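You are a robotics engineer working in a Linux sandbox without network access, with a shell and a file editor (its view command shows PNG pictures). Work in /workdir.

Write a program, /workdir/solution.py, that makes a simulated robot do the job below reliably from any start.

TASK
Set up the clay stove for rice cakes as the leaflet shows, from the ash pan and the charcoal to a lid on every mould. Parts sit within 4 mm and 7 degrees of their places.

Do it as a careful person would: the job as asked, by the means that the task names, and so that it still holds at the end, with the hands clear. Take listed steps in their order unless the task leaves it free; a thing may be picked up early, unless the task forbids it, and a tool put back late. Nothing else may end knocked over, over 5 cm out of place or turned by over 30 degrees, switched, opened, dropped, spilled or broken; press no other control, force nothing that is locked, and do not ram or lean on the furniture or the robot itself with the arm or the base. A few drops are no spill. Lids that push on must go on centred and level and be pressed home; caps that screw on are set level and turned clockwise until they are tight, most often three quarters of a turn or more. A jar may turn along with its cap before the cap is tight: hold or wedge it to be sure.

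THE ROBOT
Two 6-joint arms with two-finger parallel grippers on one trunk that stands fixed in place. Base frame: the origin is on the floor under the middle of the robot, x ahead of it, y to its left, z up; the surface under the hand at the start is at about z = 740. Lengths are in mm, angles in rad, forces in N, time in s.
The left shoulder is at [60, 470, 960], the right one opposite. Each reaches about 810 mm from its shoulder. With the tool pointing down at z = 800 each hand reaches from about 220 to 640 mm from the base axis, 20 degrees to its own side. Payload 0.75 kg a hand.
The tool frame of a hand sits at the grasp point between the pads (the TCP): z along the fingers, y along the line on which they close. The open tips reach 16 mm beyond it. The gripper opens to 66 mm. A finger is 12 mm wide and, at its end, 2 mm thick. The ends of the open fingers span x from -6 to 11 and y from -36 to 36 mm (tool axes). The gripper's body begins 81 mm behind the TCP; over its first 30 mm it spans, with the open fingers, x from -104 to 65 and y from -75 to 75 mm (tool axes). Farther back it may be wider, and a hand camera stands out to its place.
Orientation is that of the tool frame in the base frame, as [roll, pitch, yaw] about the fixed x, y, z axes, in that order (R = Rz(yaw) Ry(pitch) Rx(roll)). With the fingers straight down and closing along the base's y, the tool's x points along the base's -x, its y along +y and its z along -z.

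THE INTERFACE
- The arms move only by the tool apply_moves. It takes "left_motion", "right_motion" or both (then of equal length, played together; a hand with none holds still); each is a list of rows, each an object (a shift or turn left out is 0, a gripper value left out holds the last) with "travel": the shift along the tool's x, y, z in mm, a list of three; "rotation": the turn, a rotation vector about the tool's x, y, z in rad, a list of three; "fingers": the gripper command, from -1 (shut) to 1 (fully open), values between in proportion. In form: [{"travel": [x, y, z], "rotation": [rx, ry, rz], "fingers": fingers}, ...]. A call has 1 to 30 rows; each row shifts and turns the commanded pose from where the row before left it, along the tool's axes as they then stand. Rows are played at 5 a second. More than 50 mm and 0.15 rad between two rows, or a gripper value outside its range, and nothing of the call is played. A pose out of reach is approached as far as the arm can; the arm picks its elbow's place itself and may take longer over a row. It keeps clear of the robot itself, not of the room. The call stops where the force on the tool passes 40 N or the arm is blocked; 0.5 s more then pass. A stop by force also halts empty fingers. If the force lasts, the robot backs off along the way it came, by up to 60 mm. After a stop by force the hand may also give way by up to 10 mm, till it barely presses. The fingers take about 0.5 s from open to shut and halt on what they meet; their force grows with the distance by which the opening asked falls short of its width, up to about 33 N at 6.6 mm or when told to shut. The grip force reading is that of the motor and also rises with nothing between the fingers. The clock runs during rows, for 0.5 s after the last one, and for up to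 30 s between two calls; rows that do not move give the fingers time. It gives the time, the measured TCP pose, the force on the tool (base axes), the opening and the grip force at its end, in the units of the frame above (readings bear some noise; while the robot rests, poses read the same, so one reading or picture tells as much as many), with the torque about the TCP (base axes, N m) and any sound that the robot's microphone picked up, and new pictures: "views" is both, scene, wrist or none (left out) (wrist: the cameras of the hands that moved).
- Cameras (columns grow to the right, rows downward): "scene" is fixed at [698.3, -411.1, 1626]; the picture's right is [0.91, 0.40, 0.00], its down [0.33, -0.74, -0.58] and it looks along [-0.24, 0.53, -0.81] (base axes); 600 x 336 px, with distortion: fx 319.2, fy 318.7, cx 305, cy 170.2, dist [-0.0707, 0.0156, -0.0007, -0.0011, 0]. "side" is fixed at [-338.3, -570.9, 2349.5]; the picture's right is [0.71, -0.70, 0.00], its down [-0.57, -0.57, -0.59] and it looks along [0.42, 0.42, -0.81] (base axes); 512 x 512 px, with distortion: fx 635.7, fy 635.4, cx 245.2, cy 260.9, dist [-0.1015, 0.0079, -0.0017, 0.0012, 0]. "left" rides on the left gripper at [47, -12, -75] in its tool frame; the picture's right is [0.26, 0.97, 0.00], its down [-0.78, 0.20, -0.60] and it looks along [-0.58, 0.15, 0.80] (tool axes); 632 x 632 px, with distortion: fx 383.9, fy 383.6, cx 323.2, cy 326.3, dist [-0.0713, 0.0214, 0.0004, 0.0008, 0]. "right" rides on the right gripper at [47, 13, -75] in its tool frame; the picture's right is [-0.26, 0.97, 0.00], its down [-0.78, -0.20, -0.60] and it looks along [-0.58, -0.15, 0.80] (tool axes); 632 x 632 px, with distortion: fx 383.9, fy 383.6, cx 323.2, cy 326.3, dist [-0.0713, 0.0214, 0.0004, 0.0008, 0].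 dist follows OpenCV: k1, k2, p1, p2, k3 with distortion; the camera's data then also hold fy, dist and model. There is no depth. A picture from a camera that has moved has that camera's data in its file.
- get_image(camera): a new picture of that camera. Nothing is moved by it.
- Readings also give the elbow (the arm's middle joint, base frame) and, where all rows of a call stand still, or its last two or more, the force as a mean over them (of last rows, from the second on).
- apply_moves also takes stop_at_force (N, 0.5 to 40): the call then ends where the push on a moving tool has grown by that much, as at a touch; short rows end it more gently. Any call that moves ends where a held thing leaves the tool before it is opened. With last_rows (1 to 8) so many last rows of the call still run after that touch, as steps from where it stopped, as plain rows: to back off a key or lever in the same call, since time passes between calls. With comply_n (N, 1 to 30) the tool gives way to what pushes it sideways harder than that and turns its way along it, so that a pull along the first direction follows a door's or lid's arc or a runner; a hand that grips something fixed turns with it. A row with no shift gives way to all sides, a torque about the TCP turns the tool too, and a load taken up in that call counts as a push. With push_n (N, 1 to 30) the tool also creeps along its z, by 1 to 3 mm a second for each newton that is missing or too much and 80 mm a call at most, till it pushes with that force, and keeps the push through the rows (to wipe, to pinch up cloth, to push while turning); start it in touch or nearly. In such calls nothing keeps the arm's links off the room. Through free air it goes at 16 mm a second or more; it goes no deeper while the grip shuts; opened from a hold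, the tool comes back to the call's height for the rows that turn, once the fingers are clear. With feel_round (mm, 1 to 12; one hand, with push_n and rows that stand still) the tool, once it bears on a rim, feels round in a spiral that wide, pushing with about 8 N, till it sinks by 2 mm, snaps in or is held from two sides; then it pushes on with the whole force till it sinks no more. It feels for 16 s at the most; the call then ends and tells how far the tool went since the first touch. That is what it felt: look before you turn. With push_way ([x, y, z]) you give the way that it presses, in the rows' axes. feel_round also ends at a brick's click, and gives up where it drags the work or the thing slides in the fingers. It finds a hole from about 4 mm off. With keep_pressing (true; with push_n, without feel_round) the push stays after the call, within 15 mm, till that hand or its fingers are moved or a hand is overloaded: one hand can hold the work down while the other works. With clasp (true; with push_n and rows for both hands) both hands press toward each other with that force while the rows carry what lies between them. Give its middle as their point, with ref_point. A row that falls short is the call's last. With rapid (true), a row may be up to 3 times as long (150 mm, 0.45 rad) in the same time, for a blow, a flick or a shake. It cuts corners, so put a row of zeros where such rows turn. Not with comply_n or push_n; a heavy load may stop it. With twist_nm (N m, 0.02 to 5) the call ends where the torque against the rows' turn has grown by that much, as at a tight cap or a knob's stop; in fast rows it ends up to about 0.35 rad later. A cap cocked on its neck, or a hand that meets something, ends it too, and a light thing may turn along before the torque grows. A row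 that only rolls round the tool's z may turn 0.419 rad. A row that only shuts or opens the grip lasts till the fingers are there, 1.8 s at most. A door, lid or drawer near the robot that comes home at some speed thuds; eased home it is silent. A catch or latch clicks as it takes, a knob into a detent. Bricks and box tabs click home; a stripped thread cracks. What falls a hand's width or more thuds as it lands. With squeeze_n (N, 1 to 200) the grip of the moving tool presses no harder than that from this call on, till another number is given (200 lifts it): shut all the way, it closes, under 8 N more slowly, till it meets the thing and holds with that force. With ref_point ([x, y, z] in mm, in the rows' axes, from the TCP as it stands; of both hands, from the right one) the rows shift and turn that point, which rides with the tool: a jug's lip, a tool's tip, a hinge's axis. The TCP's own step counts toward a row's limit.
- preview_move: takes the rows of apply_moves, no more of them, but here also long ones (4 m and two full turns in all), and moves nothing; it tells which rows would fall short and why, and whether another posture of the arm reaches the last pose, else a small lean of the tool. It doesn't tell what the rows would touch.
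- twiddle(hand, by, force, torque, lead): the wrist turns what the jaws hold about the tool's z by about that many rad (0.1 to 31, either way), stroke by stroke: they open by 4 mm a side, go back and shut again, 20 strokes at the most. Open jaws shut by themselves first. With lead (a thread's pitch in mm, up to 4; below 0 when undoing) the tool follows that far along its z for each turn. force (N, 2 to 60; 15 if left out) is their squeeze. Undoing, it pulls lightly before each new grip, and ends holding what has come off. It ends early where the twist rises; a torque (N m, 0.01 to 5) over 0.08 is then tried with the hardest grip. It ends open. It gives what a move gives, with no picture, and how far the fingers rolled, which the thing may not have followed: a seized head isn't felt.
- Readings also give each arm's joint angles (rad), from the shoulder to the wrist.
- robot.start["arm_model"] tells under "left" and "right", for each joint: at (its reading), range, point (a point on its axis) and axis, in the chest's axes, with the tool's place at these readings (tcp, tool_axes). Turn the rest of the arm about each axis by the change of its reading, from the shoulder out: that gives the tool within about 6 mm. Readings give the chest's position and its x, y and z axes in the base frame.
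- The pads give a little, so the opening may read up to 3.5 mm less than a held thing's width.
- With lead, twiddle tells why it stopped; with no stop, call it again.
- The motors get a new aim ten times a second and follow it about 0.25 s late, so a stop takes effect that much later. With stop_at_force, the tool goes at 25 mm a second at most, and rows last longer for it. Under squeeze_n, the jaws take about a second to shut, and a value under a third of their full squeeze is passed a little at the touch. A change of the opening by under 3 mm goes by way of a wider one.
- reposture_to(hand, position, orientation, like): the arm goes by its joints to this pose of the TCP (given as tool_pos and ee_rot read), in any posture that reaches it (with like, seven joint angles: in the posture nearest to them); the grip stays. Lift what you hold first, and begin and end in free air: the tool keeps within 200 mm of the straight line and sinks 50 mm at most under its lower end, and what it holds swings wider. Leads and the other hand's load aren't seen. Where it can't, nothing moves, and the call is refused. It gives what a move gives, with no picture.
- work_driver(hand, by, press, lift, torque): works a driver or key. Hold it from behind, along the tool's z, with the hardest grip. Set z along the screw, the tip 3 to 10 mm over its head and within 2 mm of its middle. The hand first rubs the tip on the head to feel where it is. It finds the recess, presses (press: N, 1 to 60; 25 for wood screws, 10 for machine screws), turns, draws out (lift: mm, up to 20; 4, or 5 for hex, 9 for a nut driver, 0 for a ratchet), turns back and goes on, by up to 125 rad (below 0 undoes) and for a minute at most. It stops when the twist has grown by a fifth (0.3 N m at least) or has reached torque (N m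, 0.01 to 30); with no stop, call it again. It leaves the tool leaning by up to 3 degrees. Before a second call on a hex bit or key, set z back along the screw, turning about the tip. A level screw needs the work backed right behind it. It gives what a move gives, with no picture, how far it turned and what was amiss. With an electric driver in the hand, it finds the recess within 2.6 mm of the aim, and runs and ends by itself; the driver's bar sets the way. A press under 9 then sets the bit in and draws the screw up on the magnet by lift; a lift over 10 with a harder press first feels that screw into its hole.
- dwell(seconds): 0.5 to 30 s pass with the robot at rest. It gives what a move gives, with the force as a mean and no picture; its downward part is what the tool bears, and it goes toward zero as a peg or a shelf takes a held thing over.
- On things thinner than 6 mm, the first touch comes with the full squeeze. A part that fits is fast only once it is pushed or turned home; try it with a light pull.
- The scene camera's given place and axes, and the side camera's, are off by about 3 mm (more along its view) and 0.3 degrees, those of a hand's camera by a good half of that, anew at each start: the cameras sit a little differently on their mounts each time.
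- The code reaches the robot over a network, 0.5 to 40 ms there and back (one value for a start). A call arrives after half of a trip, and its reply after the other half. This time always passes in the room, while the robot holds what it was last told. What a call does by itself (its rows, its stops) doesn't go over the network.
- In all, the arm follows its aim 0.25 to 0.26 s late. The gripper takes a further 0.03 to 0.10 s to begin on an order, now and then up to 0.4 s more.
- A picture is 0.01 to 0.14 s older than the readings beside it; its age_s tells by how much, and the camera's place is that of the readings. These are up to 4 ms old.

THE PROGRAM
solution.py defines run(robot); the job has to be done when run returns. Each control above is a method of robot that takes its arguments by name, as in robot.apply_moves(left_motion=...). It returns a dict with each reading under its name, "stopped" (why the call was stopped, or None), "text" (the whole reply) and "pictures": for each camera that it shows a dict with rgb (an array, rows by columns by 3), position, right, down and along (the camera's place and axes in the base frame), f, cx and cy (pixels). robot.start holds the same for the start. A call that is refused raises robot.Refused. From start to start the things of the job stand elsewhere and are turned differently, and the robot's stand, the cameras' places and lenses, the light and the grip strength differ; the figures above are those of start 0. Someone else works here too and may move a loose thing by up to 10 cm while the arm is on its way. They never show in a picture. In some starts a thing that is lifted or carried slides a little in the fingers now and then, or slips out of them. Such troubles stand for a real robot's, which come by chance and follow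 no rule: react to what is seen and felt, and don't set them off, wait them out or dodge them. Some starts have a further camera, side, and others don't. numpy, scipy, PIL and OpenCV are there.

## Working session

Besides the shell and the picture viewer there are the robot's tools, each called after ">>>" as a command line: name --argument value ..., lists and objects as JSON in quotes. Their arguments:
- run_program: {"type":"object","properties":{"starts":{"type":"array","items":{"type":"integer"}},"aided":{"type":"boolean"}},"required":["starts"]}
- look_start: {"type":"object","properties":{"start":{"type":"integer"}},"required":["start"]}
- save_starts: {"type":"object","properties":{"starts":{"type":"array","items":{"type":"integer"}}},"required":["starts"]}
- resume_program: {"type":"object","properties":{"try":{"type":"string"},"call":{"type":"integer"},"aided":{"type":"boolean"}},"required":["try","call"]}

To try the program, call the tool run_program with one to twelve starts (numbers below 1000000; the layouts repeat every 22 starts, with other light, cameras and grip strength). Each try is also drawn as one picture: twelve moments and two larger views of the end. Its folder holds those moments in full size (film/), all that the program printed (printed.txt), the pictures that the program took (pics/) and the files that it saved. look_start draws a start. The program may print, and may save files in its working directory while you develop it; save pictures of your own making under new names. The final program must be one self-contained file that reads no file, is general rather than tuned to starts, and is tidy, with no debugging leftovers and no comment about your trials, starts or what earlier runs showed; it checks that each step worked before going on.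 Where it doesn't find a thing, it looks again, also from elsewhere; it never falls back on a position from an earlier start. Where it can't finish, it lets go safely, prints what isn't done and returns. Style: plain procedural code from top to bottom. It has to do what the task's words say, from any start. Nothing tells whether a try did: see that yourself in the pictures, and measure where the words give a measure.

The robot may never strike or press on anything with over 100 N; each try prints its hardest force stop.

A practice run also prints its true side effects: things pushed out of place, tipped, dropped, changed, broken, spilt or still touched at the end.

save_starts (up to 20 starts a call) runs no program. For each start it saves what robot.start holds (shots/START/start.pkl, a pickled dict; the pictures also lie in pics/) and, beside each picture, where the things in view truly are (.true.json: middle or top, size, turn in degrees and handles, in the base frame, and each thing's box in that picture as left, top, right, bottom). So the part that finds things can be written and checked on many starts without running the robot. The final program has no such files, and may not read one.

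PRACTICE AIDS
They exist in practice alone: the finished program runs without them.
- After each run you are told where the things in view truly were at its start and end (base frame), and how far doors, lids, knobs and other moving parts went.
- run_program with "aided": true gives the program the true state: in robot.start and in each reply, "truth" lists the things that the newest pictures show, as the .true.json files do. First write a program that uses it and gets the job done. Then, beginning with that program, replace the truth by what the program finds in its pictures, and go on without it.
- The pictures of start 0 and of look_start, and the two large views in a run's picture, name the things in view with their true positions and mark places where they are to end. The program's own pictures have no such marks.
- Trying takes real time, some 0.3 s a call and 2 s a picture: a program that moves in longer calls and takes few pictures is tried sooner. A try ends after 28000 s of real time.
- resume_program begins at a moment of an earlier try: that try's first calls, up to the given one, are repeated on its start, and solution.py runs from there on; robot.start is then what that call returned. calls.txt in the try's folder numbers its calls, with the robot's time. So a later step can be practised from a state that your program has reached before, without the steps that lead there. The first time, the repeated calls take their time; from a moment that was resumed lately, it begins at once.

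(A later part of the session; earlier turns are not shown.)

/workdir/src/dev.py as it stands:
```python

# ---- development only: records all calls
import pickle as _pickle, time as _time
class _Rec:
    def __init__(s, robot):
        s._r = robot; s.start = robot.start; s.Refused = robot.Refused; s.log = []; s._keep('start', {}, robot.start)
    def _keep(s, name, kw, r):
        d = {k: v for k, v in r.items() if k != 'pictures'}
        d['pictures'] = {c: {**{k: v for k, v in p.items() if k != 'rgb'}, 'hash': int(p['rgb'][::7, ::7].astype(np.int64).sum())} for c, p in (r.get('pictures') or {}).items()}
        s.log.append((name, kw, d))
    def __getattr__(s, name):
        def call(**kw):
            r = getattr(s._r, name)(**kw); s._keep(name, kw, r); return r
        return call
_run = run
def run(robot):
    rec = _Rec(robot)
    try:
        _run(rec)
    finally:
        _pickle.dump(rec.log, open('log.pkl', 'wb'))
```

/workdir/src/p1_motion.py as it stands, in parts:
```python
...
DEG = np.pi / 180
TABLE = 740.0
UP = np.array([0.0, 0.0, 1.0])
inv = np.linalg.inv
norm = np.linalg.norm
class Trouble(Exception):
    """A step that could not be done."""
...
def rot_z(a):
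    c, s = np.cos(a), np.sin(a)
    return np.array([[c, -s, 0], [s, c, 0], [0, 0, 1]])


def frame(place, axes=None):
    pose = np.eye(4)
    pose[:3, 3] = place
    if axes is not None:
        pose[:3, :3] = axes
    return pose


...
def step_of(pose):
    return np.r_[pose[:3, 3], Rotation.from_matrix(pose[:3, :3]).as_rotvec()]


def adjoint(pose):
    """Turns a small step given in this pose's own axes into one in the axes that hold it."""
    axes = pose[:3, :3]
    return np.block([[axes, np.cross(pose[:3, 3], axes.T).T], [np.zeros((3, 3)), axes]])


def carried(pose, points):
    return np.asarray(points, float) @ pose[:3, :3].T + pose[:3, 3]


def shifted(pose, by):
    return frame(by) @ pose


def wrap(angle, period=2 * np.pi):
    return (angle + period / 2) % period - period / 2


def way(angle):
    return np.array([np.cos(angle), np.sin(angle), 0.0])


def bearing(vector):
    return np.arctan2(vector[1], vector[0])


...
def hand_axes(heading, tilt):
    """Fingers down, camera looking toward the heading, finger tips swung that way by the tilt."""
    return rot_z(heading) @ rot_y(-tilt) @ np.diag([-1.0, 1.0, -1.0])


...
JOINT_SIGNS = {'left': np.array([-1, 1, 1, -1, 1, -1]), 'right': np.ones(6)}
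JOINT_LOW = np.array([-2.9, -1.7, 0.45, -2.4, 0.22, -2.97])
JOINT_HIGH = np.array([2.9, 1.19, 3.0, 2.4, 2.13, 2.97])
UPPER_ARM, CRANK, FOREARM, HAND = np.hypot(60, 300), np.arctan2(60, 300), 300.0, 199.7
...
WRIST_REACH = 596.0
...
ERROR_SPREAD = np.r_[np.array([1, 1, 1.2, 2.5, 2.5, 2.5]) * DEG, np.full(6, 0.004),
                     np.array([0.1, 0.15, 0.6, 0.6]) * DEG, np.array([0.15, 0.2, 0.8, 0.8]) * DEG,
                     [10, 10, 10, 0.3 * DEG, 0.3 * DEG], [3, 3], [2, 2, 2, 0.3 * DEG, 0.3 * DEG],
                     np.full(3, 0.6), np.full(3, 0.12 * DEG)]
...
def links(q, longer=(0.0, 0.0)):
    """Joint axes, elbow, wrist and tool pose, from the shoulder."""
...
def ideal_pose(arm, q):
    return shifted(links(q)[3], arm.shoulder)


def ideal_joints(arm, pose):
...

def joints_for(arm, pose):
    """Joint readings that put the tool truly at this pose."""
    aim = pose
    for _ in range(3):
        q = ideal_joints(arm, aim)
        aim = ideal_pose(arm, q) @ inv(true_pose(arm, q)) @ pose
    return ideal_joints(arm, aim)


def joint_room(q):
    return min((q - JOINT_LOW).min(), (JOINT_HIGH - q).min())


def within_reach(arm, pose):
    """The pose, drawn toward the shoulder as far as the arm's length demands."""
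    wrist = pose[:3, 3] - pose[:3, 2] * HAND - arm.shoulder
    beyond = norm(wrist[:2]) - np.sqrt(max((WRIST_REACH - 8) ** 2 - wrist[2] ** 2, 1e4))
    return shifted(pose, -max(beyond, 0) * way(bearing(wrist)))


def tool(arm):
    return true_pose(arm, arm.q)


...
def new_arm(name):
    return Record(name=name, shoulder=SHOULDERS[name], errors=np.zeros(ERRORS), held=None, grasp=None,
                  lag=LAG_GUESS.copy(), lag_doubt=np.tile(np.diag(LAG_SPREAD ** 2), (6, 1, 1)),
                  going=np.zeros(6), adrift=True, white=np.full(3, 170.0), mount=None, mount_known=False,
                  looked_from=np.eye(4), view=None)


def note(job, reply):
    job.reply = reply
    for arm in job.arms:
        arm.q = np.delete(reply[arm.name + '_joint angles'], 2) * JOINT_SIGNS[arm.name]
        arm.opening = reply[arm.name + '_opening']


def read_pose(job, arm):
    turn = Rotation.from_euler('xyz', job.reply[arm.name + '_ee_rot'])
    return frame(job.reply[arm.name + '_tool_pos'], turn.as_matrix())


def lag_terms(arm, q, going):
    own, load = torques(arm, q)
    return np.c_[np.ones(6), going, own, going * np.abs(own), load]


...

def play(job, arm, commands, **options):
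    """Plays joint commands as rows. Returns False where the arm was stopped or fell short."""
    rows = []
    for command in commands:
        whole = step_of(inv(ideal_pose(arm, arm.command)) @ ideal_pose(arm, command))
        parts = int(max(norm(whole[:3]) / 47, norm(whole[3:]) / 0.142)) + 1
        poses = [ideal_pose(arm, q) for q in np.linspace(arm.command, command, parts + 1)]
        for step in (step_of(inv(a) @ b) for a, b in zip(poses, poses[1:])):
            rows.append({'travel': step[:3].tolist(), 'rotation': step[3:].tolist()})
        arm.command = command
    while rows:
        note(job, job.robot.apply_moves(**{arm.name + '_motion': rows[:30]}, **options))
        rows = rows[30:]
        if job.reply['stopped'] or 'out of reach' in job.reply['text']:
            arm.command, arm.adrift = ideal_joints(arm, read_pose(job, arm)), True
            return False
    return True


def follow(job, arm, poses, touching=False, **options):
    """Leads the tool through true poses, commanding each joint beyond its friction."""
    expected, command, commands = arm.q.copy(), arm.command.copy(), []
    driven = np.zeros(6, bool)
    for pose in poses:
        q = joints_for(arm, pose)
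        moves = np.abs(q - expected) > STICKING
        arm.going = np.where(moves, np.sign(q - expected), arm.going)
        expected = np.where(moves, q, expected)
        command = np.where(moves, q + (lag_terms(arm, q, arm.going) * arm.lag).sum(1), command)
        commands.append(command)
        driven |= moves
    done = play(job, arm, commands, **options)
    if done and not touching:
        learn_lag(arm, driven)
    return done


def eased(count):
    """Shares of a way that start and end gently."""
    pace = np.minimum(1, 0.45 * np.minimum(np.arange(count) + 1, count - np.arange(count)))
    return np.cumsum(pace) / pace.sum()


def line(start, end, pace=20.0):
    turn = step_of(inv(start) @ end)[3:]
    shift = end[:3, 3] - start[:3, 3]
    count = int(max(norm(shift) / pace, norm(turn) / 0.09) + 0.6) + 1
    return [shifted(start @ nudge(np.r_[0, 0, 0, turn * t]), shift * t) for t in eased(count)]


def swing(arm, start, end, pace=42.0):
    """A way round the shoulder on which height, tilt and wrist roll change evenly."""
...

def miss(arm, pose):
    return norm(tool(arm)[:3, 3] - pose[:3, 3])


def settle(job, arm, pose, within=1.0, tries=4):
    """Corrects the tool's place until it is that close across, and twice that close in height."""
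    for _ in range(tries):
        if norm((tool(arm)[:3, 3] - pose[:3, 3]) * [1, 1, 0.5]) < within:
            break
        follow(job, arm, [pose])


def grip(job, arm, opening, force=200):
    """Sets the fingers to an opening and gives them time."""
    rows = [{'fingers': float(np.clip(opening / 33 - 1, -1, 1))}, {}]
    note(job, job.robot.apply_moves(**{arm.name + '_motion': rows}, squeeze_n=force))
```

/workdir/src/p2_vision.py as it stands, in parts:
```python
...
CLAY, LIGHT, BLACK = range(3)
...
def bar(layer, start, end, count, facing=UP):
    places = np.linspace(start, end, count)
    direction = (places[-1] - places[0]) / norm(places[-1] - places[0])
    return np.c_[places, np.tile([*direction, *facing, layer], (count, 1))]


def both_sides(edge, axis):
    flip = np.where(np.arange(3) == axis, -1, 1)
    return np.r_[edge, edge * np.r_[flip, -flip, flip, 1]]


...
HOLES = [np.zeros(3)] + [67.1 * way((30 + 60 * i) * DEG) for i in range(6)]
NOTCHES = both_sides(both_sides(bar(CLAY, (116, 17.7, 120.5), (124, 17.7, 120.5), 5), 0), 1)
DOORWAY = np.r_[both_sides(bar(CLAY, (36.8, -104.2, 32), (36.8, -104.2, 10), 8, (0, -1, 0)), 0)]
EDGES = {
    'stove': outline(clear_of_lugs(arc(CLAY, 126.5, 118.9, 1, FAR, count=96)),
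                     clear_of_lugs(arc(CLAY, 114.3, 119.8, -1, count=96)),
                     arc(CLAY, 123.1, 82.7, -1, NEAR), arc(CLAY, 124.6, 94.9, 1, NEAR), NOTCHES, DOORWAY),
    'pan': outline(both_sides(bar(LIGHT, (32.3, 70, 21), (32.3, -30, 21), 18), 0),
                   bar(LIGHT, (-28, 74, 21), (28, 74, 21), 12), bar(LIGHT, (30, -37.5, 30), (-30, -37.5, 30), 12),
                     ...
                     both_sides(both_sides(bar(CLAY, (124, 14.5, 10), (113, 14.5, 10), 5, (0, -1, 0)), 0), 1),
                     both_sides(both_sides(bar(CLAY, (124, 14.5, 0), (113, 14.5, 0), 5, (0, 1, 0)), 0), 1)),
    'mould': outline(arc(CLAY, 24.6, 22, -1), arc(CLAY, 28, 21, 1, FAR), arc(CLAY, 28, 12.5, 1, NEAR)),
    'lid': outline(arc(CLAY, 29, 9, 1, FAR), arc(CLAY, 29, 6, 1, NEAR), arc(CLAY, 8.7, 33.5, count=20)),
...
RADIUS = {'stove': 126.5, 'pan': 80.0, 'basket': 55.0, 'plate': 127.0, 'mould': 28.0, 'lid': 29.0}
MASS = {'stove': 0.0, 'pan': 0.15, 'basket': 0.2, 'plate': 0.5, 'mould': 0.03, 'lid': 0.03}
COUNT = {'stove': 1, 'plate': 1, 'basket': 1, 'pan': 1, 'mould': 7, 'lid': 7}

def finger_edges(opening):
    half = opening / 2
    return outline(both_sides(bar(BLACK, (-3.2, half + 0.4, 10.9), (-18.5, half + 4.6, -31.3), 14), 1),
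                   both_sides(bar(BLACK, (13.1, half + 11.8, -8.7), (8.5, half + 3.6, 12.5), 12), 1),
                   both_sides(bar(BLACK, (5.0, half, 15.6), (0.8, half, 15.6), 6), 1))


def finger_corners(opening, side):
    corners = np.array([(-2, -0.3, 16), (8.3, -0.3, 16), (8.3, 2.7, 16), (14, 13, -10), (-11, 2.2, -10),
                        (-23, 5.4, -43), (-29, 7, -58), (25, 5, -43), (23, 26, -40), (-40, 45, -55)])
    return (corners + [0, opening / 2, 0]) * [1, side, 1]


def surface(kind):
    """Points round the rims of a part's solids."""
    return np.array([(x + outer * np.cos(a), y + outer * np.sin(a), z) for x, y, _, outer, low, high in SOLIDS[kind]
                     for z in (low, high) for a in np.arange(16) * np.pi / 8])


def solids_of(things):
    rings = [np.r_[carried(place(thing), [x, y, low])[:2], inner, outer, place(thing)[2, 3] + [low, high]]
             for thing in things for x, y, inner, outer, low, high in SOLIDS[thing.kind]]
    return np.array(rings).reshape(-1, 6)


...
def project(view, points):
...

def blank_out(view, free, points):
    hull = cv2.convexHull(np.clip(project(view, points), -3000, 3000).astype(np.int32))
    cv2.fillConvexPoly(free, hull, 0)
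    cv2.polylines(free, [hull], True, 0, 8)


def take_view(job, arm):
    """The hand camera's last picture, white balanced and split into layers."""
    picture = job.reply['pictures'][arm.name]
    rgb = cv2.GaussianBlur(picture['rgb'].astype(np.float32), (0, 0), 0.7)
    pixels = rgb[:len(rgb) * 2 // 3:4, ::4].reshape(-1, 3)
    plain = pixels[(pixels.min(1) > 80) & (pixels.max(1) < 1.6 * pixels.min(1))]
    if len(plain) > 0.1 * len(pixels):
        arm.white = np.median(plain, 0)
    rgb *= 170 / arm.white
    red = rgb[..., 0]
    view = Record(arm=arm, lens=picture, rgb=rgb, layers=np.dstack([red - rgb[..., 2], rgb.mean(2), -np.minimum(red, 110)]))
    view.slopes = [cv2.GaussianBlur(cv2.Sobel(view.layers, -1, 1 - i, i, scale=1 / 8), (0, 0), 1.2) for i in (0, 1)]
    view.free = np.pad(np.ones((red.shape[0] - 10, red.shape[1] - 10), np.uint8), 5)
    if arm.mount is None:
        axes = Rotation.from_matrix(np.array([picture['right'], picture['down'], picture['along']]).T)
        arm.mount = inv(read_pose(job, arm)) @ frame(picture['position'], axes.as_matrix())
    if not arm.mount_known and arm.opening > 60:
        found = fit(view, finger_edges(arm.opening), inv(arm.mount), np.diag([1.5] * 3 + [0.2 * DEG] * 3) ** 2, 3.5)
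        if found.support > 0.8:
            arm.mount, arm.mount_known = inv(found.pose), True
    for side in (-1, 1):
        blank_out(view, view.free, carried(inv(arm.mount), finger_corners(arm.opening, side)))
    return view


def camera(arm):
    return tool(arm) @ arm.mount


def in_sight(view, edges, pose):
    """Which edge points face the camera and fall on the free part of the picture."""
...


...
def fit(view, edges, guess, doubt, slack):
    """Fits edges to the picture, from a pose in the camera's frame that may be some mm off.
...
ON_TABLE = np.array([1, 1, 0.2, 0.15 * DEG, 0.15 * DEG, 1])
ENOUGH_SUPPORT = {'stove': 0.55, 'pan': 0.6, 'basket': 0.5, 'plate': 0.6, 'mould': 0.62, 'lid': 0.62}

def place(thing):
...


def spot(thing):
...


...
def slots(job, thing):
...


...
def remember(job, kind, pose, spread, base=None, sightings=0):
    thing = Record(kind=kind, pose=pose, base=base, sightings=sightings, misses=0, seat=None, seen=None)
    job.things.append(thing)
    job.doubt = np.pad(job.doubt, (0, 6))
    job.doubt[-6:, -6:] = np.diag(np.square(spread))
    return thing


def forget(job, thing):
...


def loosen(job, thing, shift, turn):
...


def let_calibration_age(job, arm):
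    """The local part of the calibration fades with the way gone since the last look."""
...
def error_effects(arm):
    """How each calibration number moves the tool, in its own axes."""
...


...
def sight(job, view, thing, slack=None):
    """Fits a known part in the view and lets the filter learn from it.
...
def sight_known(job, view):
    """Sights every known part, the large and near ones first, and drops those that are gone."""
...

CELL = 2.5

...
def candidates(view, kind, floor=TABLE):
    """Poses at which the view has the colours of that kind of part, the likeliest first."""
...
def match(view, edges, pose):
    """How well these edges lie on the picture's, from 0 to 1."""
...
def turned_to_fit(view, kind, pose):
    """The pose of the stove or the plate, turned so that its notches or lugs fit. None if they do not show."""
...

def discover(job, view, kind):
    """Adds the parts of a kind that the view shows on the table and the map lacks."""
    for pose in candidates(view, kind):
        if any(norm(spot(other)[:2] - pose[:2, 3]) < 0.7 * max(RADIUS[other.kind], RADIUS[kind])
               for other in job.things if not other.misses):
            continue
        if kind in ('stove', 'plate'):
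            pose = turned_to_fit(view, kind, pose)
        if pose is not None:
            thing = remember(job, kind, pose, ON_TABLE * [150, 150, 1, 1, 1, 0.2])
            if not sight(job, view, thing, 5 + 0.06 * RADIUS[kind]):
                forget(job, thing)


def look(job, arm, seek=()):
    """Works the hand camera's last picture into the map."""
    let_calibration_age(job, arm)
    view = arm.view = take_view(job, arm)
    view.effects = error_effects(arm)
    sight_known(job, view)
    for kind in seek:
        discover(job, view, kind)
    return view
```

```bash
cd /workdir; python - <<'E'
s=open('src/p1_motion.py').read()
s=s.replace('''def joints_for(arm, pose):
    """Joint readings that put the tool truly at this pose."""
    aim = pose
    for _ in range(3):''','''def joints_for(arm, pose, rounds=3):
    """Joint readings that put the tool truly at this pose."""
    aim = pose
    for _ in range(rounds):''')
s=s.replace('''def wrap(angle''','''def spun(pose, point, angle):
    """The pose, turned about the vertical through a point."""
    return frame(point, rot_z(angle)) @ frame(-point) @ pose


def wrap(angle''')
a=s.index('def play('); b=s.index('def follow(')
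s=s[:a]+'''def anchor(job, arm):
    """Makes the arm's command known again by sending it to where it is. For free air only."""
    command = np.clip(arm.q, JOINT_LOW, JOINT_HIGH)
    command += (lag_terms(arm, command, np.zeros(6)) * arm.lag).sum(1)
    pose = ideal_pose(arm, command)
    try:
        note(job, job.robot.reposture_to(hand=arm.name, position=pose[:3, 3].tolist(),
                                         orientation=Rotation.from_matrix(pose[:3, :3]).as_euler('xyz').tolist(),
                                         like=np.insert(command * JOINT_SIGNS[arm.name], 2, 0).tolist()))
    except job.robot.Refused:
        return
    arm.command, arm.adrift = command, False


def play(job, arm, commands, opening=None, picture=False):
    """Plays joint commands as rows. Returns False where the arm was stopped or fell short."""
    rows = []
    for command in commands:
        whole = step_of(inv(ideal_pose(arm, arm.command)) @ ideal_pose(arm, command))
        parts = int(max(norm(whole[:3]) / 47, norm(whole[3:]) / 0.142)) + 1
        poses = [ideal_pose(arm, q) for q in np.linspace(arm.command, command, parts + 1)]
        for step in (step_of(inv(a) @ b) for a, b in zip(poses, poses[1:])):
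            rows.append({'travel': step[:3].tolist(), 'rotation': step[3:].tolist()})
        arm.command = command
    rows += [{}] * picture
    if opening is not None:
        rows[0]['fingers'] = opening / 33 - 1
    while rows:
        views = 'wrist' if picture and len(rows) <= 30 else 'none'
        note(job, job.robot.apply_moves(**{arm.name + '_motion': rows[:30]}, views=views))
        rows = rows[30:]
        if job.reply['stopped'] or 'out of reach' in job.reply['text']:
            arm.command, arm.adrift = ideal_joints(arm, read_pose(job, arm)), True
            return False
    return True


'''+s[b:]
s=s.replace("looked_from=np.eye(4), view=None)","looked_from=np.eye(4), view=None, parked=False)")
s=s.replace('''    done = play(job, arm, commands, **options)
    if done and not touching:''','''    arm.parked = False
    done = play(job, arm, commands, **options)
    if done and not touching and not arm.adrift:''')
a=s.index('def grip(')
s=s[:a]+'''def grip(job, arm, opening):
    """Sets the fingers to an opening and gives them time."""
    note(job, job.robot.apply_moves(**{arm.name + '_motion': [{'fingers': opening / 33 - 1}]}))
'''
s=s.replace('''def settle(job, arm, pose, within=1.0, tries=4):
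    """Corrects the tool's place until it is that close across, and twice that close in height."""
    for _ in range(tries):
        if norm((tool(arm)[:3, 3] - pose[:3, 3]) * [1, 1, 0.5]) < within:
            break
        follow(job, arm, [pose])


''','').replace('''def miss(arm, pose):
    return norm(tool(arm)[:3, 3] - pose[:3, 3])
''','''def miss(arm, pose):
    return tool(arm)[:3, 3] - pose[:3, 3]
''')
open('src/p1_motion.py','w').write(s)

s=open('src/p2_vision.py').read()
s=s.replace("CELL = 2.5","CELL = 3.2")
a=s.index('def discover(')
s=s[:a]+'''def discover(job, view, kind):
    """Adds the parts of a kind that the view shows on the table and the map lacks."""
    for pose in candidates(view, kind):
        near = [other for other in job.things
                if norm(spot(other)[:2] - pose[:2, 3]) < 0.7 * max(RADIUS[other.kind], RADIUS[kind])]
        if any(not other.misses and not (kind == 'stove' and other.base) for other in near):
            continue
        if kind in ('stove', 'plate'):
            pose = turned_to_fit(view, kind, pose)
        if pose is None:
            continue
        thing = remember(job, kind, pose, ON_TABLE * [150, 150, 1, 1, 1, 0.2])
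        if not sight(job, view, thing, 5 + 0.06 * RADIUS[kind]):
            forget(job, thing)
            continue
        for old in [other for other in parts(job, kind) if other.misses and not other.base]:
            if kind == 'stove' and thing.pose[:3, 0] @ old.pose[:3, 0] < 0:
                turn_half_round(job, thing)
            for other in job.things:
                other.base = thing if other.base is old else other.base
            forget(job, old)


def turn_half_round(job, thing):
    own, half = slots(job, thing), frame(0, rot_z(np.pi))
    thing.pose = thing.pose @ half
    job.doubt[own] = adjoint(half) @ job.doubt[own]
    job.doubt[:, own] = job.doubt[:, own] @ adjoint(half).T


def lacking(job):
    """The kinds of which the map has fewer parts than the job."""
    held = [arm.held.kind for arm in job.arms if arm.held]
    return [kind for kind in COUNT if sum(not thing.misses for thing in parts(job, kind)) + held.count(kind) < COUNT[kind]]


def sight_held(view):
    """Fits the held part, so that its place in the hand is known, and blanks it out of the view."""
    arm = view.arm
    guess = inv(arm.mount) @ arm.grasp
    edges = EDGES[arm.held.kind]
    edges = edges[in_sight(view, edges, guess)]
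    into_part = adjoint(inv(arm.grasp) @ frame(PAD))
    arm.held.seen = None
    for give in (1, 3):
        doubt = into_part @ np.diag(IN_HAND * give) ** 2 @ into_part.T
        found = fit(view, edges, guess, doubt, 3.0 * give) if len(edges) > 15 else None
        if found and found.support > ENOUGH_SUPPORT[arm.held.kind] and found.surprise < 30:
            arm.grasp, arm.held.seen, arm.held.found = arm.mount @ found.pose, view, found
            break
    for ring in surface(arm.held.kind).reshape(-1, 48, 3):
        blank_out(view, view.free, carried(inv(arm.mount) @ arm.grasp, ring))


def look(job, arm, seek=False):
    """Works the hand camera's last picture into the map."""
    let_calibration_age(job, arm)
    view = arm.view = take_view(job, arm)
    view.effects = error_effects(arm)
    if arm.held:
        sight_held(view)
    sight_known(job, view)
    for kind in lacking(job) if seek else ():
        discover(job, view, kind)
    return view
'''
s=s.replace("for z in (low, high) for a in np.arange(16) * np.pi / 8])","for z in (low, high) for a in np.arange(24) * np.pi / 12])")
s=s.replace("ENOUGH_SUPPORT = {","IN_HAND = np.array([1.5, 0.7, 1.5, 1.5 * DEG, 3 * DEG, 1.5 * DEG])\nENOUGH_SUPPORT = {")
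s=s.replace("def finger_edges(opening):","# The middle of the pads' working ends, in the tool's frame.\nPAD = np.array([3.0, 0.0, 11.0])\n\n\ndef finger_edges(opening):").replace("\n\n\n# The middle of the pads","\n\n# The middle of the pads")
s=s.replace("thing = Record(kind=kind, pose=pose, base=base, sightings=sightings, misses=0, seat=None, seen=None)","thing = Record(kind=kind, mass=MASS[kind], pose=pose, base=base, sightings=sightings, misses=0, seen=None)")
s=s.replace('''def blank_out(view, free, points):
    hull = cv2.convexHull(np.clip(project(view, points), -3000, 3000).astype(np.int32))
    cv2.fillConvexPoly(free, hull, 0)
    cv2.polylines(free, [hull], True, 0, 8)''','''def blank_out(view, points):
    hull = cv2.convexHull(np.clip(project(view, points), -3000, 3000).astype(np.int32))
    cv2.fillConvexPoly(view.free, hull, 0)
    cv2.polylines(view.free, [hull], True, 0, 8)''').replace("blank_out(view, view.free, ","blank_out(view, ")
s=s.replace("0), 1),\n                     both_sides(both_sides(bar(CLAY, (124, 14.5, 0)","0), 1),\n                     both_sides(both_sides(bar(CLAY, (124, 14.5, 0)")
s=s.replace("DOORWAY = np.r_[both_sides(bar(CLAY, (36.8, -104.2, 32), (36.8, -104.2, 10), 8, (0, -1, 0)), 0)]","DOORWAY = both_sides(bar(CLAY, (36.8, -104.2, 32), (36.8, -104.2, 10), 8, (0, -1, 0)), 0)")
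open('src/p2_vision.py','w').write(s)
E
cat > src/p3_plan.py <<'E'


# ---------------------------------------------------------------- planning

OPEN = 66.0
STAND_FRONT, STAND_TOP, STAND_HALF_WIDTH = 178.0, 835.0, 625.0
TILTS = np.array([0, 8, 16, 22, 28, 34, 40, 45, 50, 55]) * DEG
ROUND = np.arange(24) * 15 * DEG
SIGHT = np.array([-0.27, 0.0, 0.963])

# For each kind: the height at which the pads take it, its width there, how far the fingers
# open round it, from how far off it is looked at, and the turns at which it fits its seat.
HOLDS = {
    'pan': Record(height=11.5, width=12.2, opening=40.0, distance=130, turns=[0]),
    'basket': Record(height=47.0, width=18.0, opening=50.0, distance=100, turns=ROUND),
    'plate': Record(height=6.5, width=20.5, opening=35.0, distance=150, turns=[0, np.pi]),
    'mould': Record(height=16.5, width=56.0, opening=OPEN, distance=70, turns=ROUND),
    'lid': Record(height=26.0, width=17.8, opening=44.0, distance=70, turns=ROUND),
}


def block(xs, ys, zs):
    return np.array([(x, y, z) for x in xs for y in ys for z in zs], float)


# The gripper's rail, its camera, the housing opposite the camera, and the wrist.
HAND_BODY = np.vstack([block((-26, 26), (-75, -50, -25, 0, 25, 50, 75), (-75, -100)),
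                       block((43, 65), (-25, 0, 25), (-68, -90)), block((-65, -90, -110), (-25, 0, 25), (-85, -140)),
                       block((-32, 32), (-32, 32), (-130, -165, -200))])


def rings_besides(job, *left_out):
    return solids_of([thing for thing in job.things if all(thing is not other for other in left_out)])


def gaps(points, rings):
    """How far each point is from the parts, the table and the robot's stand."""
    radial = norm(points[:, None, :2] - rings[:, :2], axis=2)
    across = np.maximum(radial - rings[:, 3], rings[:, 2] - radial)
    upright = np.maximum(points[:, 2:] - rings[:, 5], rings[:, 4] - points[:, 2:])
    stand = np.max([points[:, 0] - STAND_FRONT, points[:, 2] - STAND_TOP, np.abs(points[:, 1]) - STAND_HALF_WIDTH], 0)
    return np.minimum(np.maximum(across, upright).min(1, initial=500), stand)


def room(arm, pose, opening, rings):
    """The least room that fingers, hand and forearm have to spare at this pose."""
    fingers = carried(pose, np.vstack([finger_corners(opening, side)[:9] for side in (-1, 1)]))
    _, elbow, wrist, _ = links(ideal_joints(arm, pose))
    body = np.vstack([carried(pose, HAND_BODY), np.linspace(wrist, elbow, 8)[:6] + arm.shoulder - 38 * UP])
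    return min(gaps(fingers, rings).min() - 1, gaps(body, rings).min() - 7, body[:, 2].min() - TABLE - 7)


def backed_off(pose, distance):
    return shifted(pose, distance * (0.25 * UP - 0.75 * pose[:3, 2]))


def effort(arm, poses, opening, rings):
    """How awkward these poses are for the arm. Infinite where one cannot be taken."""
    total = 0
    for pose in poses:
        if norm(pose[:3, 3] - pose[:3, 2] * HAND - arm.shoulder) > WRIST_REACH + 25:
            return np.inf
        q = joints_for(arm, pose, 2)
        spare = joint_room(q)
        gap = room(arm, pose, opening, rings) if spare > 0.02 else -1
        if gap < 0:
            return np.inf
        total = max(total, 6 * abs(q[5]) + 6 * abs(q[3]) + 150 * max(0.25 - spare, 0) + 3 * max(8 - gap, 0))
    return total


def easiest(options):
    """The (effort, ...) option of least effort, or None."""
    return min((option for option in options if option[0] < np.inf), key=lambda option: option[0], default=None)


def pinch(point, heading, tilt):
    return frame(point, hand_axes(heading, tilt)) @ frame(-PAD)


def hold_ways(kind):
    """Where the pads may take a part and which way the hand then looks, in the part's axes."""
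    height = HOLDS[kind].height * UP
    if kind == 'pan':
        return [(height + [0, -57, 0], np.pi / 2)]
    if kind == 'plate':
        return [(height + hole / 2, bearing(hole) + side * np.pi / 2) for hole in HOLES[1:] for side in (-1, 1)]
    return [(height, 0.0)]


def upright(pose, turn=0.0):
    return frame(pose[:3, 3], rot_z(bearing(pose[:3, 0]) + turn))


def pick_pose(thing, hold, heading):
    """The tool's pose for a hold. A round part is taken at any heading."""
    pose = place(thing)
    if len(HOLDS[thing.kind].turns) > 2:
        return frame(carried(pose, HOLDS[thing.kind].height * UP) - HOLDS[thing.kind].height * UP, rot_z(heading)) @ hold
    return upright(pose) @ hold


def best_pick(job, arm, thing, hold):
    how = HOLDS[thing.kind]
    rings = rings_besides(job, thing, *parts(job, 'plate') * bool(thing.base))
    headings = ROUND + bearing(place(thing.base or thing)[:3, 0]) if len(how.turns) > 2 else [0]
    poses = [(pick_pose(thing, hold, heading), heading) for heading in headings]
    return easiest((effort(arm, [pose, backed_off(pose, 50)], how.opening, rings), heading) for pose, heading in poses)


def best_drop(job, arm, kind, hold, target, leaving=None):
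    """The easiest turn at which the arm can set a part down at the target."""
    how = HOLDS[kind]
    rings = rings_besides(job, leaving, *parts(job, 'plate') * bool(target[2, 3] > TABLE + 100))
    poses = [(target @ frame(0, rot_z(turn)) @ hold, turn) for turn in how.turns]
    return easiest((effort(arm, [pose, shifted(pose, 35 * UP)], how.width + 8, rings), turn) for pose, turn in poses)


def plan_move(job, arm, thing, target, drop=best_drop):
    """How this arm best takes the part and sets it down at the target, or None."""
    options = []
    for tilt in TILTS:
        if options and tilt / DEG > min(option[0] for option in options):
            break
        for point, heading in hold_ways(thing.kind):
            hold = pinch(point, heading, tilt)
            pick = best_pick(job, arm, thing, hold)
            end = pick and drop(job, arm, thing.kind, hold, target, thing)
            if end:
                options.append((tilt / DEG + pick[0] + end[0], Record(arm=arm, thing=thing, hold=hold, heading=pick[1], turn=end[1])))
    return easiest(options)


def aloft(arm, pose, height):
    """The pose raised to a height and drawn in from the back of the table."""
    out = pose[:3, 3] - arm.shoulder
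    lifted = shifted(pose, max(height - pose[2, 3], 0) * UP - max(norm(out[:2]) - 570, 0) * way(bearing(out)))
    return within_reach(arm, lifted)


def route(job, arm, goal):
    """The lowest way to the goal that keeps the hand and what it holds clear of everything."""
    start, rings = tool(arm), rings_besides(job)
    load = carried(arm.grasp, surface(arm.held.kind)) if arm.held else None

    def spare(pose):
        return min(room(arm, pose, OPEN, rings), 500 if load is None else gaps(carried(pose, load), rings).min())

    wanted, ways = min(22, spare(start) - 2, spare(goal) - 2), []
    for height in TABLE + np.array([70, 100, 140, 180, 220, 270]):
        first, last = aloft(arm, start, height), aloft(arm, goal, height)
        across = swing(arm, first, last)
        poses = line(start, first, 35) + across + line(last, goal, 30)
        least = min(min(map(spare, poses)) - wanted, min(map(spare, across[1:-2]), default=22) - 22)
        ways.append((-least, poses))
        if least >= 0:
            break
    return easiest(ways)[1]


def view_pose(arm, target, distance, heading, tilt):
    """The tool's pose at which the camera has the target at that distance, clear of the fingers."""
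    axes = hand_axes(heading, tilt)
    side = 1 if arm.name == 'right' else -1
    offset = np.array([47, 12.5 * side, -76]) + distance * (SIGHT - [0, 0.07 * side, 0])
    return within_reach(arm, frame(np.array(target) - axes @ offset, axes))


def best_view(job, arm, target, distance, headings=ROUND, tilts=(-15, 0, 15, 30)):
    """The easiest pose from which the arm sees the target, or None."""
    rings, options = rings_besides(job), []
    for heading in headings:
        for tilt in tilts:
            pose = view_pose(arm, target, distance, heading, tilt * DEG)
            askew = np.cross(carried(inv(pose @ arm.mount), target), inv(arm.mount)[:3, :3] @ SIGHT)
            options.append((effort(arm, [pose], OPEN, rings) + 0.3 * abs(tilt) + 0.4 * norm(askew), pose))
    return easiest(options)
E
cat > src/p4_work.py <<'E'


# ---------------------------------------------------------------- going and looking

PARKED = {'left': frame((330, 620, 1040), hand_axes(20 * DEG, 0)), 'right': frame((310, -490, 1040), hand_axes(0, 0))}

# Places on the table to look at, with the hand's heading and tilt in degrees.
SURVEY = [('left', 340, 560, 10, -12), ('left', 480, 350, -70, -8), ('left', 340, 150, 10, -15),
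          ('right', 400, -80, 100, -10), ('right', 400, -260, 10, -12), ('right', 620, -130, 30, 0),
          ('right', 340, 60, 30, -10), ('right', 470, -400, -50, -8), ('left', 620, 200, -30, 0),
          ('left', 520, 580, 0, -10), ('left', 380, 800, 70, -10)]


def move(job, arm, poses, **options):
    if not follow(job, arm, poses, **options):
        raise Trouble(f'the {arm.name} arm was stopped: {job.reply["stopped"] or "out of reach"}')


def settle(job, arm, pose, within, tries=4):
    """Corrects the tool's place until it is that close across, and twice that close in height."""
    for _ in range(tries):
        if norm(miss(arm, pose) * [1, 1, 0.5]) < within:
            break
        move(job, arm, [pose])


def park(job, arm):
    if not arm.parked:
        move(job, arm, route(job, arm, PARKED[arm.name]))
        arm.parked = True


def go(job, arm, goal, **options):
    """Takes the tool to a pose in free air, with the other arm out of the way."""
    for each in job.arms:
        if each.adrift:
            anchor(job, each)
        if each is not arm:
            park(job, each)
    move(job, arm, route(job, arm, goal), **options)


def look_from(job, arm, pose, seek=False):
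    go(job, arm, pose, picture=True, opening=None if arm.held else OPEN)
    return look(job, arm, seek)


def look_at(job, target, distance, **choices):
    """Looks at a place with the arm that does so more easily."""
    views = [(best_view(job, arm, target, distance, **choices), arm) for arm in job.arms]
    best = easiest((view[0] + 15 * arm.parked, view[1], arm) for view, arm in views if view)
    return best and look_from(job, best[2], best[1], seek=True)


def take_stock(job, near=None):
    """Looks over the table until the map has every part, first near where one went missing."""
    if near is not None:
        for distance in (330, 400):
            if lacking(job):
                look_at(job, np.r_[near[:2], TABLE], distance, headings=ROUND[distance == 400::6])
    for shift, turn in ((0, 0), (-45, 35), (45, -35)):
        for name, x, y, heading, tilt in SURVEY:
            if not lacking(job):
                return
            arm = job.arms[name == 'right']
            look_from(job, arm, view_pose(arm, [x, y + shift, TABLE], 400, (heading + turn) * DEG, tilt * DEG), seek=True)
    if lacking(job):
        raise Trouble('not found: ' + ', '.join(lacking(job)))


# ---------------------------------------------------------------- taking and setting down

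def take(job, plan):
    """Looks at the part from close by, takes it and lifts it."""
    arm, thing, how = plan.arm, plan.thing, HOLDS[plan.thing.kind]
    planned = pick_pose(thing, plan.hold, plan.heading)
    hover = within_reach(arm, backed_off(planned, how.distance))
    view = look_from(job, arm, hover)
    pose = pick_pose(thing, plan.hold, plan.heading)
    if thing.seen is not view:
        thing.misses += 1
        raise Trouble(f'the {thing.kind} is not where it was seen')
    if norm(pose[:3, 3] - planned[:3, 3]) > 15:
        raise Trouble(f'the {thing.kind} has moved')
    above = backed_off(pose, 22)
    move(job, arm, line(tool(arm), above, 30), opening=how.opening)
    settle(job, arm, above, 2.0)
    move(job, arm, line(above, pose, 12), touching=True)
    if miss(arm, pose)[2] > 4:
        loosen(job, thing, 8, 5 * DEG)
        raise Trouble(f'the fingers landed on the {thing.kind}')
    settle(job, arm, pose, 1.6, 2)
    taken_at = tool(arm)
    grip(job, arm, 0)
    if not how.width - 5 < arm.opening < how.width + 3:
        loosen(job, thing, 8, 5 * DEG)
        raise Trouble(f'the fingers missed the {thing.kind}')
    arm.grasp = inv(taken_at) @ pose @ inv(plan.hold)
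    arm.grasp[1, 3] = inv(plan.hold)[1, 3]
    arm.held = thing
    forget(job, thing)
    move(job, arm, line(tool(arm), shifted(pose, 35 * UP), 14), picture=True)
    look(job, arm)
    log('taken', thing.kind, arm.name, np.round(step_of(plan.hold @ arm.grasp) / [1, 1, 1, DEG, DEG, DEG], 1), arm.opening, thing.seen is arm.view)


def let_go(job, arm, base=None, spread=2.0):
    """Opens the fingers and puts the part on the map where it was."""
    kind, pose = arm.held.kind, tool(arm) @ arm.grasp
    grip(job, arm, min(HOLDS[kind].width + 12, OPEN))
    arm.held = None
    if base:
        return remember(job, kind, inv(place(base)) @ pose, [spread] * 3 + [spread / RADIUS[kind]] * 3, base, 1)
    return remember(job, kind, frame([*pose[:2, 3], TABLE], upright(pose)[:3, :3]), ON_TABLE * [spread, spread, 1, 1, 1, 0.05], None, 1)


def step_back(job, arm, distance):
    """Draws the open hand off what it has set down, and looks at it."""
    start = tool(arm)
    clear = shifted(start, 16 * UP)
    move(job, arm, line(start, clear, 12) + line(clear, within_reach(arm, backed_off(clear, distance - 16)), 30), picture=True)
    return look(job, arm)


def set_down(job, plan, target, base=None, entry=6.0, within=2.5):
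    """Carries the held part over the target, which may be learnt anew there, and sets it down."""
    arm, kind = plan.arm, plan.thing.kind

    def pose_at(height):
        return shifted(upright(target(), plan.turn) @ inv(arm.grasp), height * UP)

    look_from(job, arm, within_reach(arm, pose_at(entry + 25)))
    log('over', kind, np.round(step_of(plan.hold @ arm.grasp) / [1, 1, 1, DEG, DEG, DEG], 1), [(t.kind, round(t.found.support, 2)) for t in job.things + [arm.held] if t.seen is arm.view])
    move(job, arm, line(tool(arm), pose_at(entry), 14))
    settle(job, arm, pose_at(entry), within)
    move(job, arm, line(pose_at(entry), pose_at(-1), 7), touching=True)
    log('down', np.round(miss(arm, pose_at(0)), 1))
    thing = let_go(job, arm, base)
    step_back(job, arm, HOLDS[kind].distance)
    return thing


# ---------------------------------------------------------------- the stove and the ash pan

PAN_HOME = frame([0, -73, 7.5])
PAN_STROKE = 128.0


def stove_of(job):
    return parts(job, 'stove')[0]


def find_doorway(job):
    """The notches give the stove's turn but for half a round. A look at its wall settles that."""
    for distance in (270, 320, 230):
        stove, options = stove_of(job), []
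        for flip in (0, np.pi):
            pose = upright(stove.pose, flip)
            headings = bearing(pose[:3, 1]) + np.array([-40, -20, 0, 20, 40]) * DEG
            for arm in job.arms:
                view = best_view(job, arm, carried(pose, [0, -110, 35]), distance, headings, (15, 25))
                options += [(view[0], view[1], arm, flip)] if view else []
        if not options:
            continue
        _, pose, arm, flip = easiest(options)
        view = look_from(job, arm, pose)
        pose = inv(camera(arm)) @ upright(stove.pose, flip)
        score = match(view, DOORWAY, pose)
        log('door', flip, score)
        if stove.seen is view and in_sight(view, DOORWAY, pose).mean() > 0.7 and not 0.25 < score < 0.4:
            if (score > 0.3) == bool(flip):
                turn_half_round(job, stove)
            return
    raise Trouble("the stove's opening was not found")


def pan_way(job, arm, kind, hold, target, leaving, ignored=()):
    """The effort of sliding the pan home along its own axis."""
    poses = [shifted(target @ frame([0, -out, 0]), rise * UP) for out, rise in ((PAN_STROKE, 30), (PAN_STROKE, 1), (64, 1), (0, 1))]
    beside = rings_besides(job, leaving, stove_of(job), *ignored)
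    if min(gaps(carried(pose, PAN_OUTLINE), beside).min() for pose in poses[1:]) < 6:
        return None
    return easiest([(effort(arm, [pose @ hold for pose in poses], 24, rings_besides(job, leaving, *ignored)), 0.0)])


PAN_OUTLINE = np.vstack([block((-35, 0, 35), (-15, 15, 45, 76), (0,)), block((-42, -20, 20, 42), (-40,), (-2,)), block((0,), (-60, -77), (8,))])


def turn_wanted(job, arm):
    """The least turn of the stove after which the arm can slide the pan in with room to spare."""
    stove, pan = stove_of(job), parts(job, 'pan')[0]
    hold = pinch(*hold_ways('pan')[0], 22 * DEG)
    turns = np.arange(-180, 180, 5) * DEG
    ways = [pan_way(job, arm, 'pan', hold, upright(stove.pose, turn) @ PAN_HOME, pan) for turn in turns]
    efforts = np.array([found[0] if found else np.inf for found in ways])
    for spread in (2, 1, 0):
        worst = np.max([np.roll(efforts, step) for step in range(-spread, spread + 1)], 0)
        best = easiest(zip(worst + 0.3 * np.abs(turns) / DEG, turns))
        if best:
            return best[1]
    return None


def turn_stove(job, by):
    """Pinches the stove's rim and drags it round by one stroke."""
    stove, options = stove_of(job), []
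    rings, centre = rings_besides(job, stove), spot(stove)
    for angle in ROUND[np.abs(np.sin(ROUND)) > 0.3]:
        out = place(stove)[:3, :3] @ way(angle)
        pivot = centre - 40 * out
        after = spun(stove.pose, pivot, by)[:3, 3]
        crowding = max(150 - gaps(after[None] + 5 * UP, rings)[0], 0)
        for arm in job.arms:
            for side in (-1, 1):
                for tilt in (0, 15 * DEG):
                    hold = pinch(120 * way(angle) + 118 * UP, angle + side * np.pi / 2, tilt)
                    poses = [spun(stove.pose @ hold, pivot, by * share) for share in (0, 0.5, 1)]
                    cost = effort(arm, poses + [backed_off(poses[0], 50)], 36, rings) + 15 * arm.parked + tilt / DEG
                    options.append((cost + norm(after[:2] - job.stove_home) + 2 * crowding, arm, hold, out))
    if not easiest(options):
        raise Trouble("the stove's rim is out of reach")
    _, arm, hold, out = easiest(options)
    if look_from(job, arm, within_reach(arm, backed_off(stove.pose @ hold, 90))) is not stove.seen:
        log('stove not seen before pinch')
    start = stove.pose @ hold
    move(job, arm, line(tool(arm), backed_off(start, 16), 30), opening=36)
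    settle(job, arm, backed_off(start, 16), 2.0)
    move(job, arm, line(tool(arm), start, 8), touching=True)
    grip(job, arm, 0)
    if not 7 < arm.opening < 17:
        raise Trouble("the fingers missed the stove's rim")
    start, pivot, before = tool(arm), spot(stove) - 40 * out, stove.pose
    arc_poses = [spun(start, pivot, by * share) for share in eased(int(abs(by) / (3.5 * DEG)) + 2)]
    dragged = follow(job, arm, arc_poses, touching=True)
    log('drag', np.round(by / DEG), np.round(miss(arm, arc_poses[-1]), 1), arm.opening, job.reply[arm.name + '_force'])
    moved = tool(arm) @ inv(start) @ stove.pose
    stove.pose, stove.misses = frame([*moved[:2, 3], TABLE], upright(moved)[:3, :3]), 1
    loosen(job, stove, 15, 8 * DEG)
    if dragged:
        move(job, arm, [tool(arm)], touching=True)
    grip(job, arm, 40)
    move(job, arm, line(tool(arm), within_reach(arm, shifted(tool(arm), 50 * UP)), 20))
    guess = stove.pose
    for distance in (330, 380, 290):
        if stove_of(job).misses:
            look_at(job, spot(stove) + 100 * UP, distance)
    log('turned', np.round(step_of(stove_of(job).pose @ inv(before))[5] / DEG, 1), 'shift', np.round(rot_z(-bearing(out)) @ (stove_of(job).pose - before)[:3, 3]), 'vs guess', np.round(step_of(inv(guess) @ stove_of(job).pose) / [1, 1, 1, DEG, DEG, DEG], 1))


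def put_pan(job):
    """Slides the ash pan into the stove's opening, after turning the stove where that needs room."""
    for _ in range(9):
        take_stock(job)
        pan = parts(job, 'pan')[0]
        plans = [plan_move(job, arm, pan, upright(stove_of(job).pose) @ PAN_HOME, pan_way) for arm in job.arms]
        best = easiest(plan for plan in plans if plan)
        if best and best[0] < 75:
            break
        turn = turn_wanted(job, job.arms[0])
        if turn is None:
            raise Trouble('there is no room to slide the pan in')
        if abs(turn) < 8 * DEG and best:
            break
        turn_stove(job, np.clip(turn + 5 * DEG * np.sign(turn), -50 * DEG, 50 * DEG))
    if not best:
        raise Trouble('the stove could not be turned toward the arm')
    plan, arm = best[1], best[1].arm
    take(job, plan)

    def pose_at(out, rise):
        return shifted(upright(stove_of(job).pose) @ PAN_HOME @ frame([0, -out, 0]) @ inv(arm.grasp), rise * UP)

    look_from(job, arm, pose_at(PAN_STROKE, 30))
    move(job, arm, line(tool(arm), pose_at(PAN_STROKE, 3), 14), picture=True)
    look(job, arm)
    log('pan', np.round(step_of(plan.hold @ arm.grasp) / [1, 1, 1, DEG, DEG, DEG], 1), [(t.kind, round(t.found.support, 2)) for t in job.things + [arm.held] if t.seen is arm.view])
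    move(job, arm, line(tool(arm), pose_at(112, 3), 10))
    settle(job, arm, pose_at(112, 3), 1.0)
    move(job, arm, line(pose_at(112, 3), pose_at(90, 3), 7), touching=True, picture=True)
    log('in', np.round(miss(arm, pose_at(90, 3)), 1))
    move(job, arm, line(pose_at(90, 3), pose_at(-3, 1), 12), touching=True)
    log('home', np.round(miss(arm, pose_at(0, 0)), 1))
    thing = let_go(job, arm, stove_of(job))
    loosen(job, stove_of(job), 3, 2 * DEG)
    out = shifted(tool(arm), -45 * tool(arm)[:3, 2])
    move(job, arm, line(tool(arm), out, 15) + line(out, backed_off(out, 50), 30), picture=True, opening=40)
    look(job, arm)
    return thing
E
cat > src/p5_main.py <<'E'


# ---------------------------------------------------------------- the job

def log(*words):
    print(*words)


def run(robot):
    job = Record(robot=robot, arms=[new_arm('left'), new_arm('right')], things=[], doubt=np.diag(np.tile(ERROR_SPREAD, 2) ** 2))
    note(job, robot.start)
    for arm in job.arms:
        arm.command = ideal_joints(arm, read_pose(job, arm))
        take_view(job, arm)
    take_stock(job)
    job.stove_home = spot(stove_of(job))[:2] + [15, 0]
    find_doorway(job)
    put_pan(job)
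    stove = stove_of(job)

    def put(kind, target, entry, within):
        plans = [plan_move(job, arm, thing, target()) for thing in parts(job, kind) if not thing.base for arm in job.arms[:1]]
        plan = easiest(plan for plan in plans if plan)[1]
        take(job, plan)
        thing = set_down(job, plan, target, stove, entry, within)
        log('result', kind, thing.seen is plan.arm.view, np.round(step_of(inv(target()) @ place(thing)) / [1, 1, 1, DEG, DEG, DEG], 1))
        return thing

    put('basket', lambda: place(stove) @ frame([0, 0, 45]), 12, 1.0)
    plate = put('plate', lambda: place(stove) @ frame([0, 0, 111.4]), 14, 1.0)
    moulds = [put('mould', lambda: place(plate) @ frame(hole - 2.5 * UP), 14, 1.5) for hole in HOLES[:3]]
    for mould in moulds:
        put('lid', lambda: place(mould) @ frame(16 * UP), 9, 1.0)
    park(job, job.arms[0])
E
cat > build.sh <<'E'
#!/bin/sh
cd /workdir; cat src/p[0-9]*.py src/dev.py > solution.py; python -m py_compile solution.py
E
chmod +x build.sh; ./build.sh
```

```text
(no output)
```

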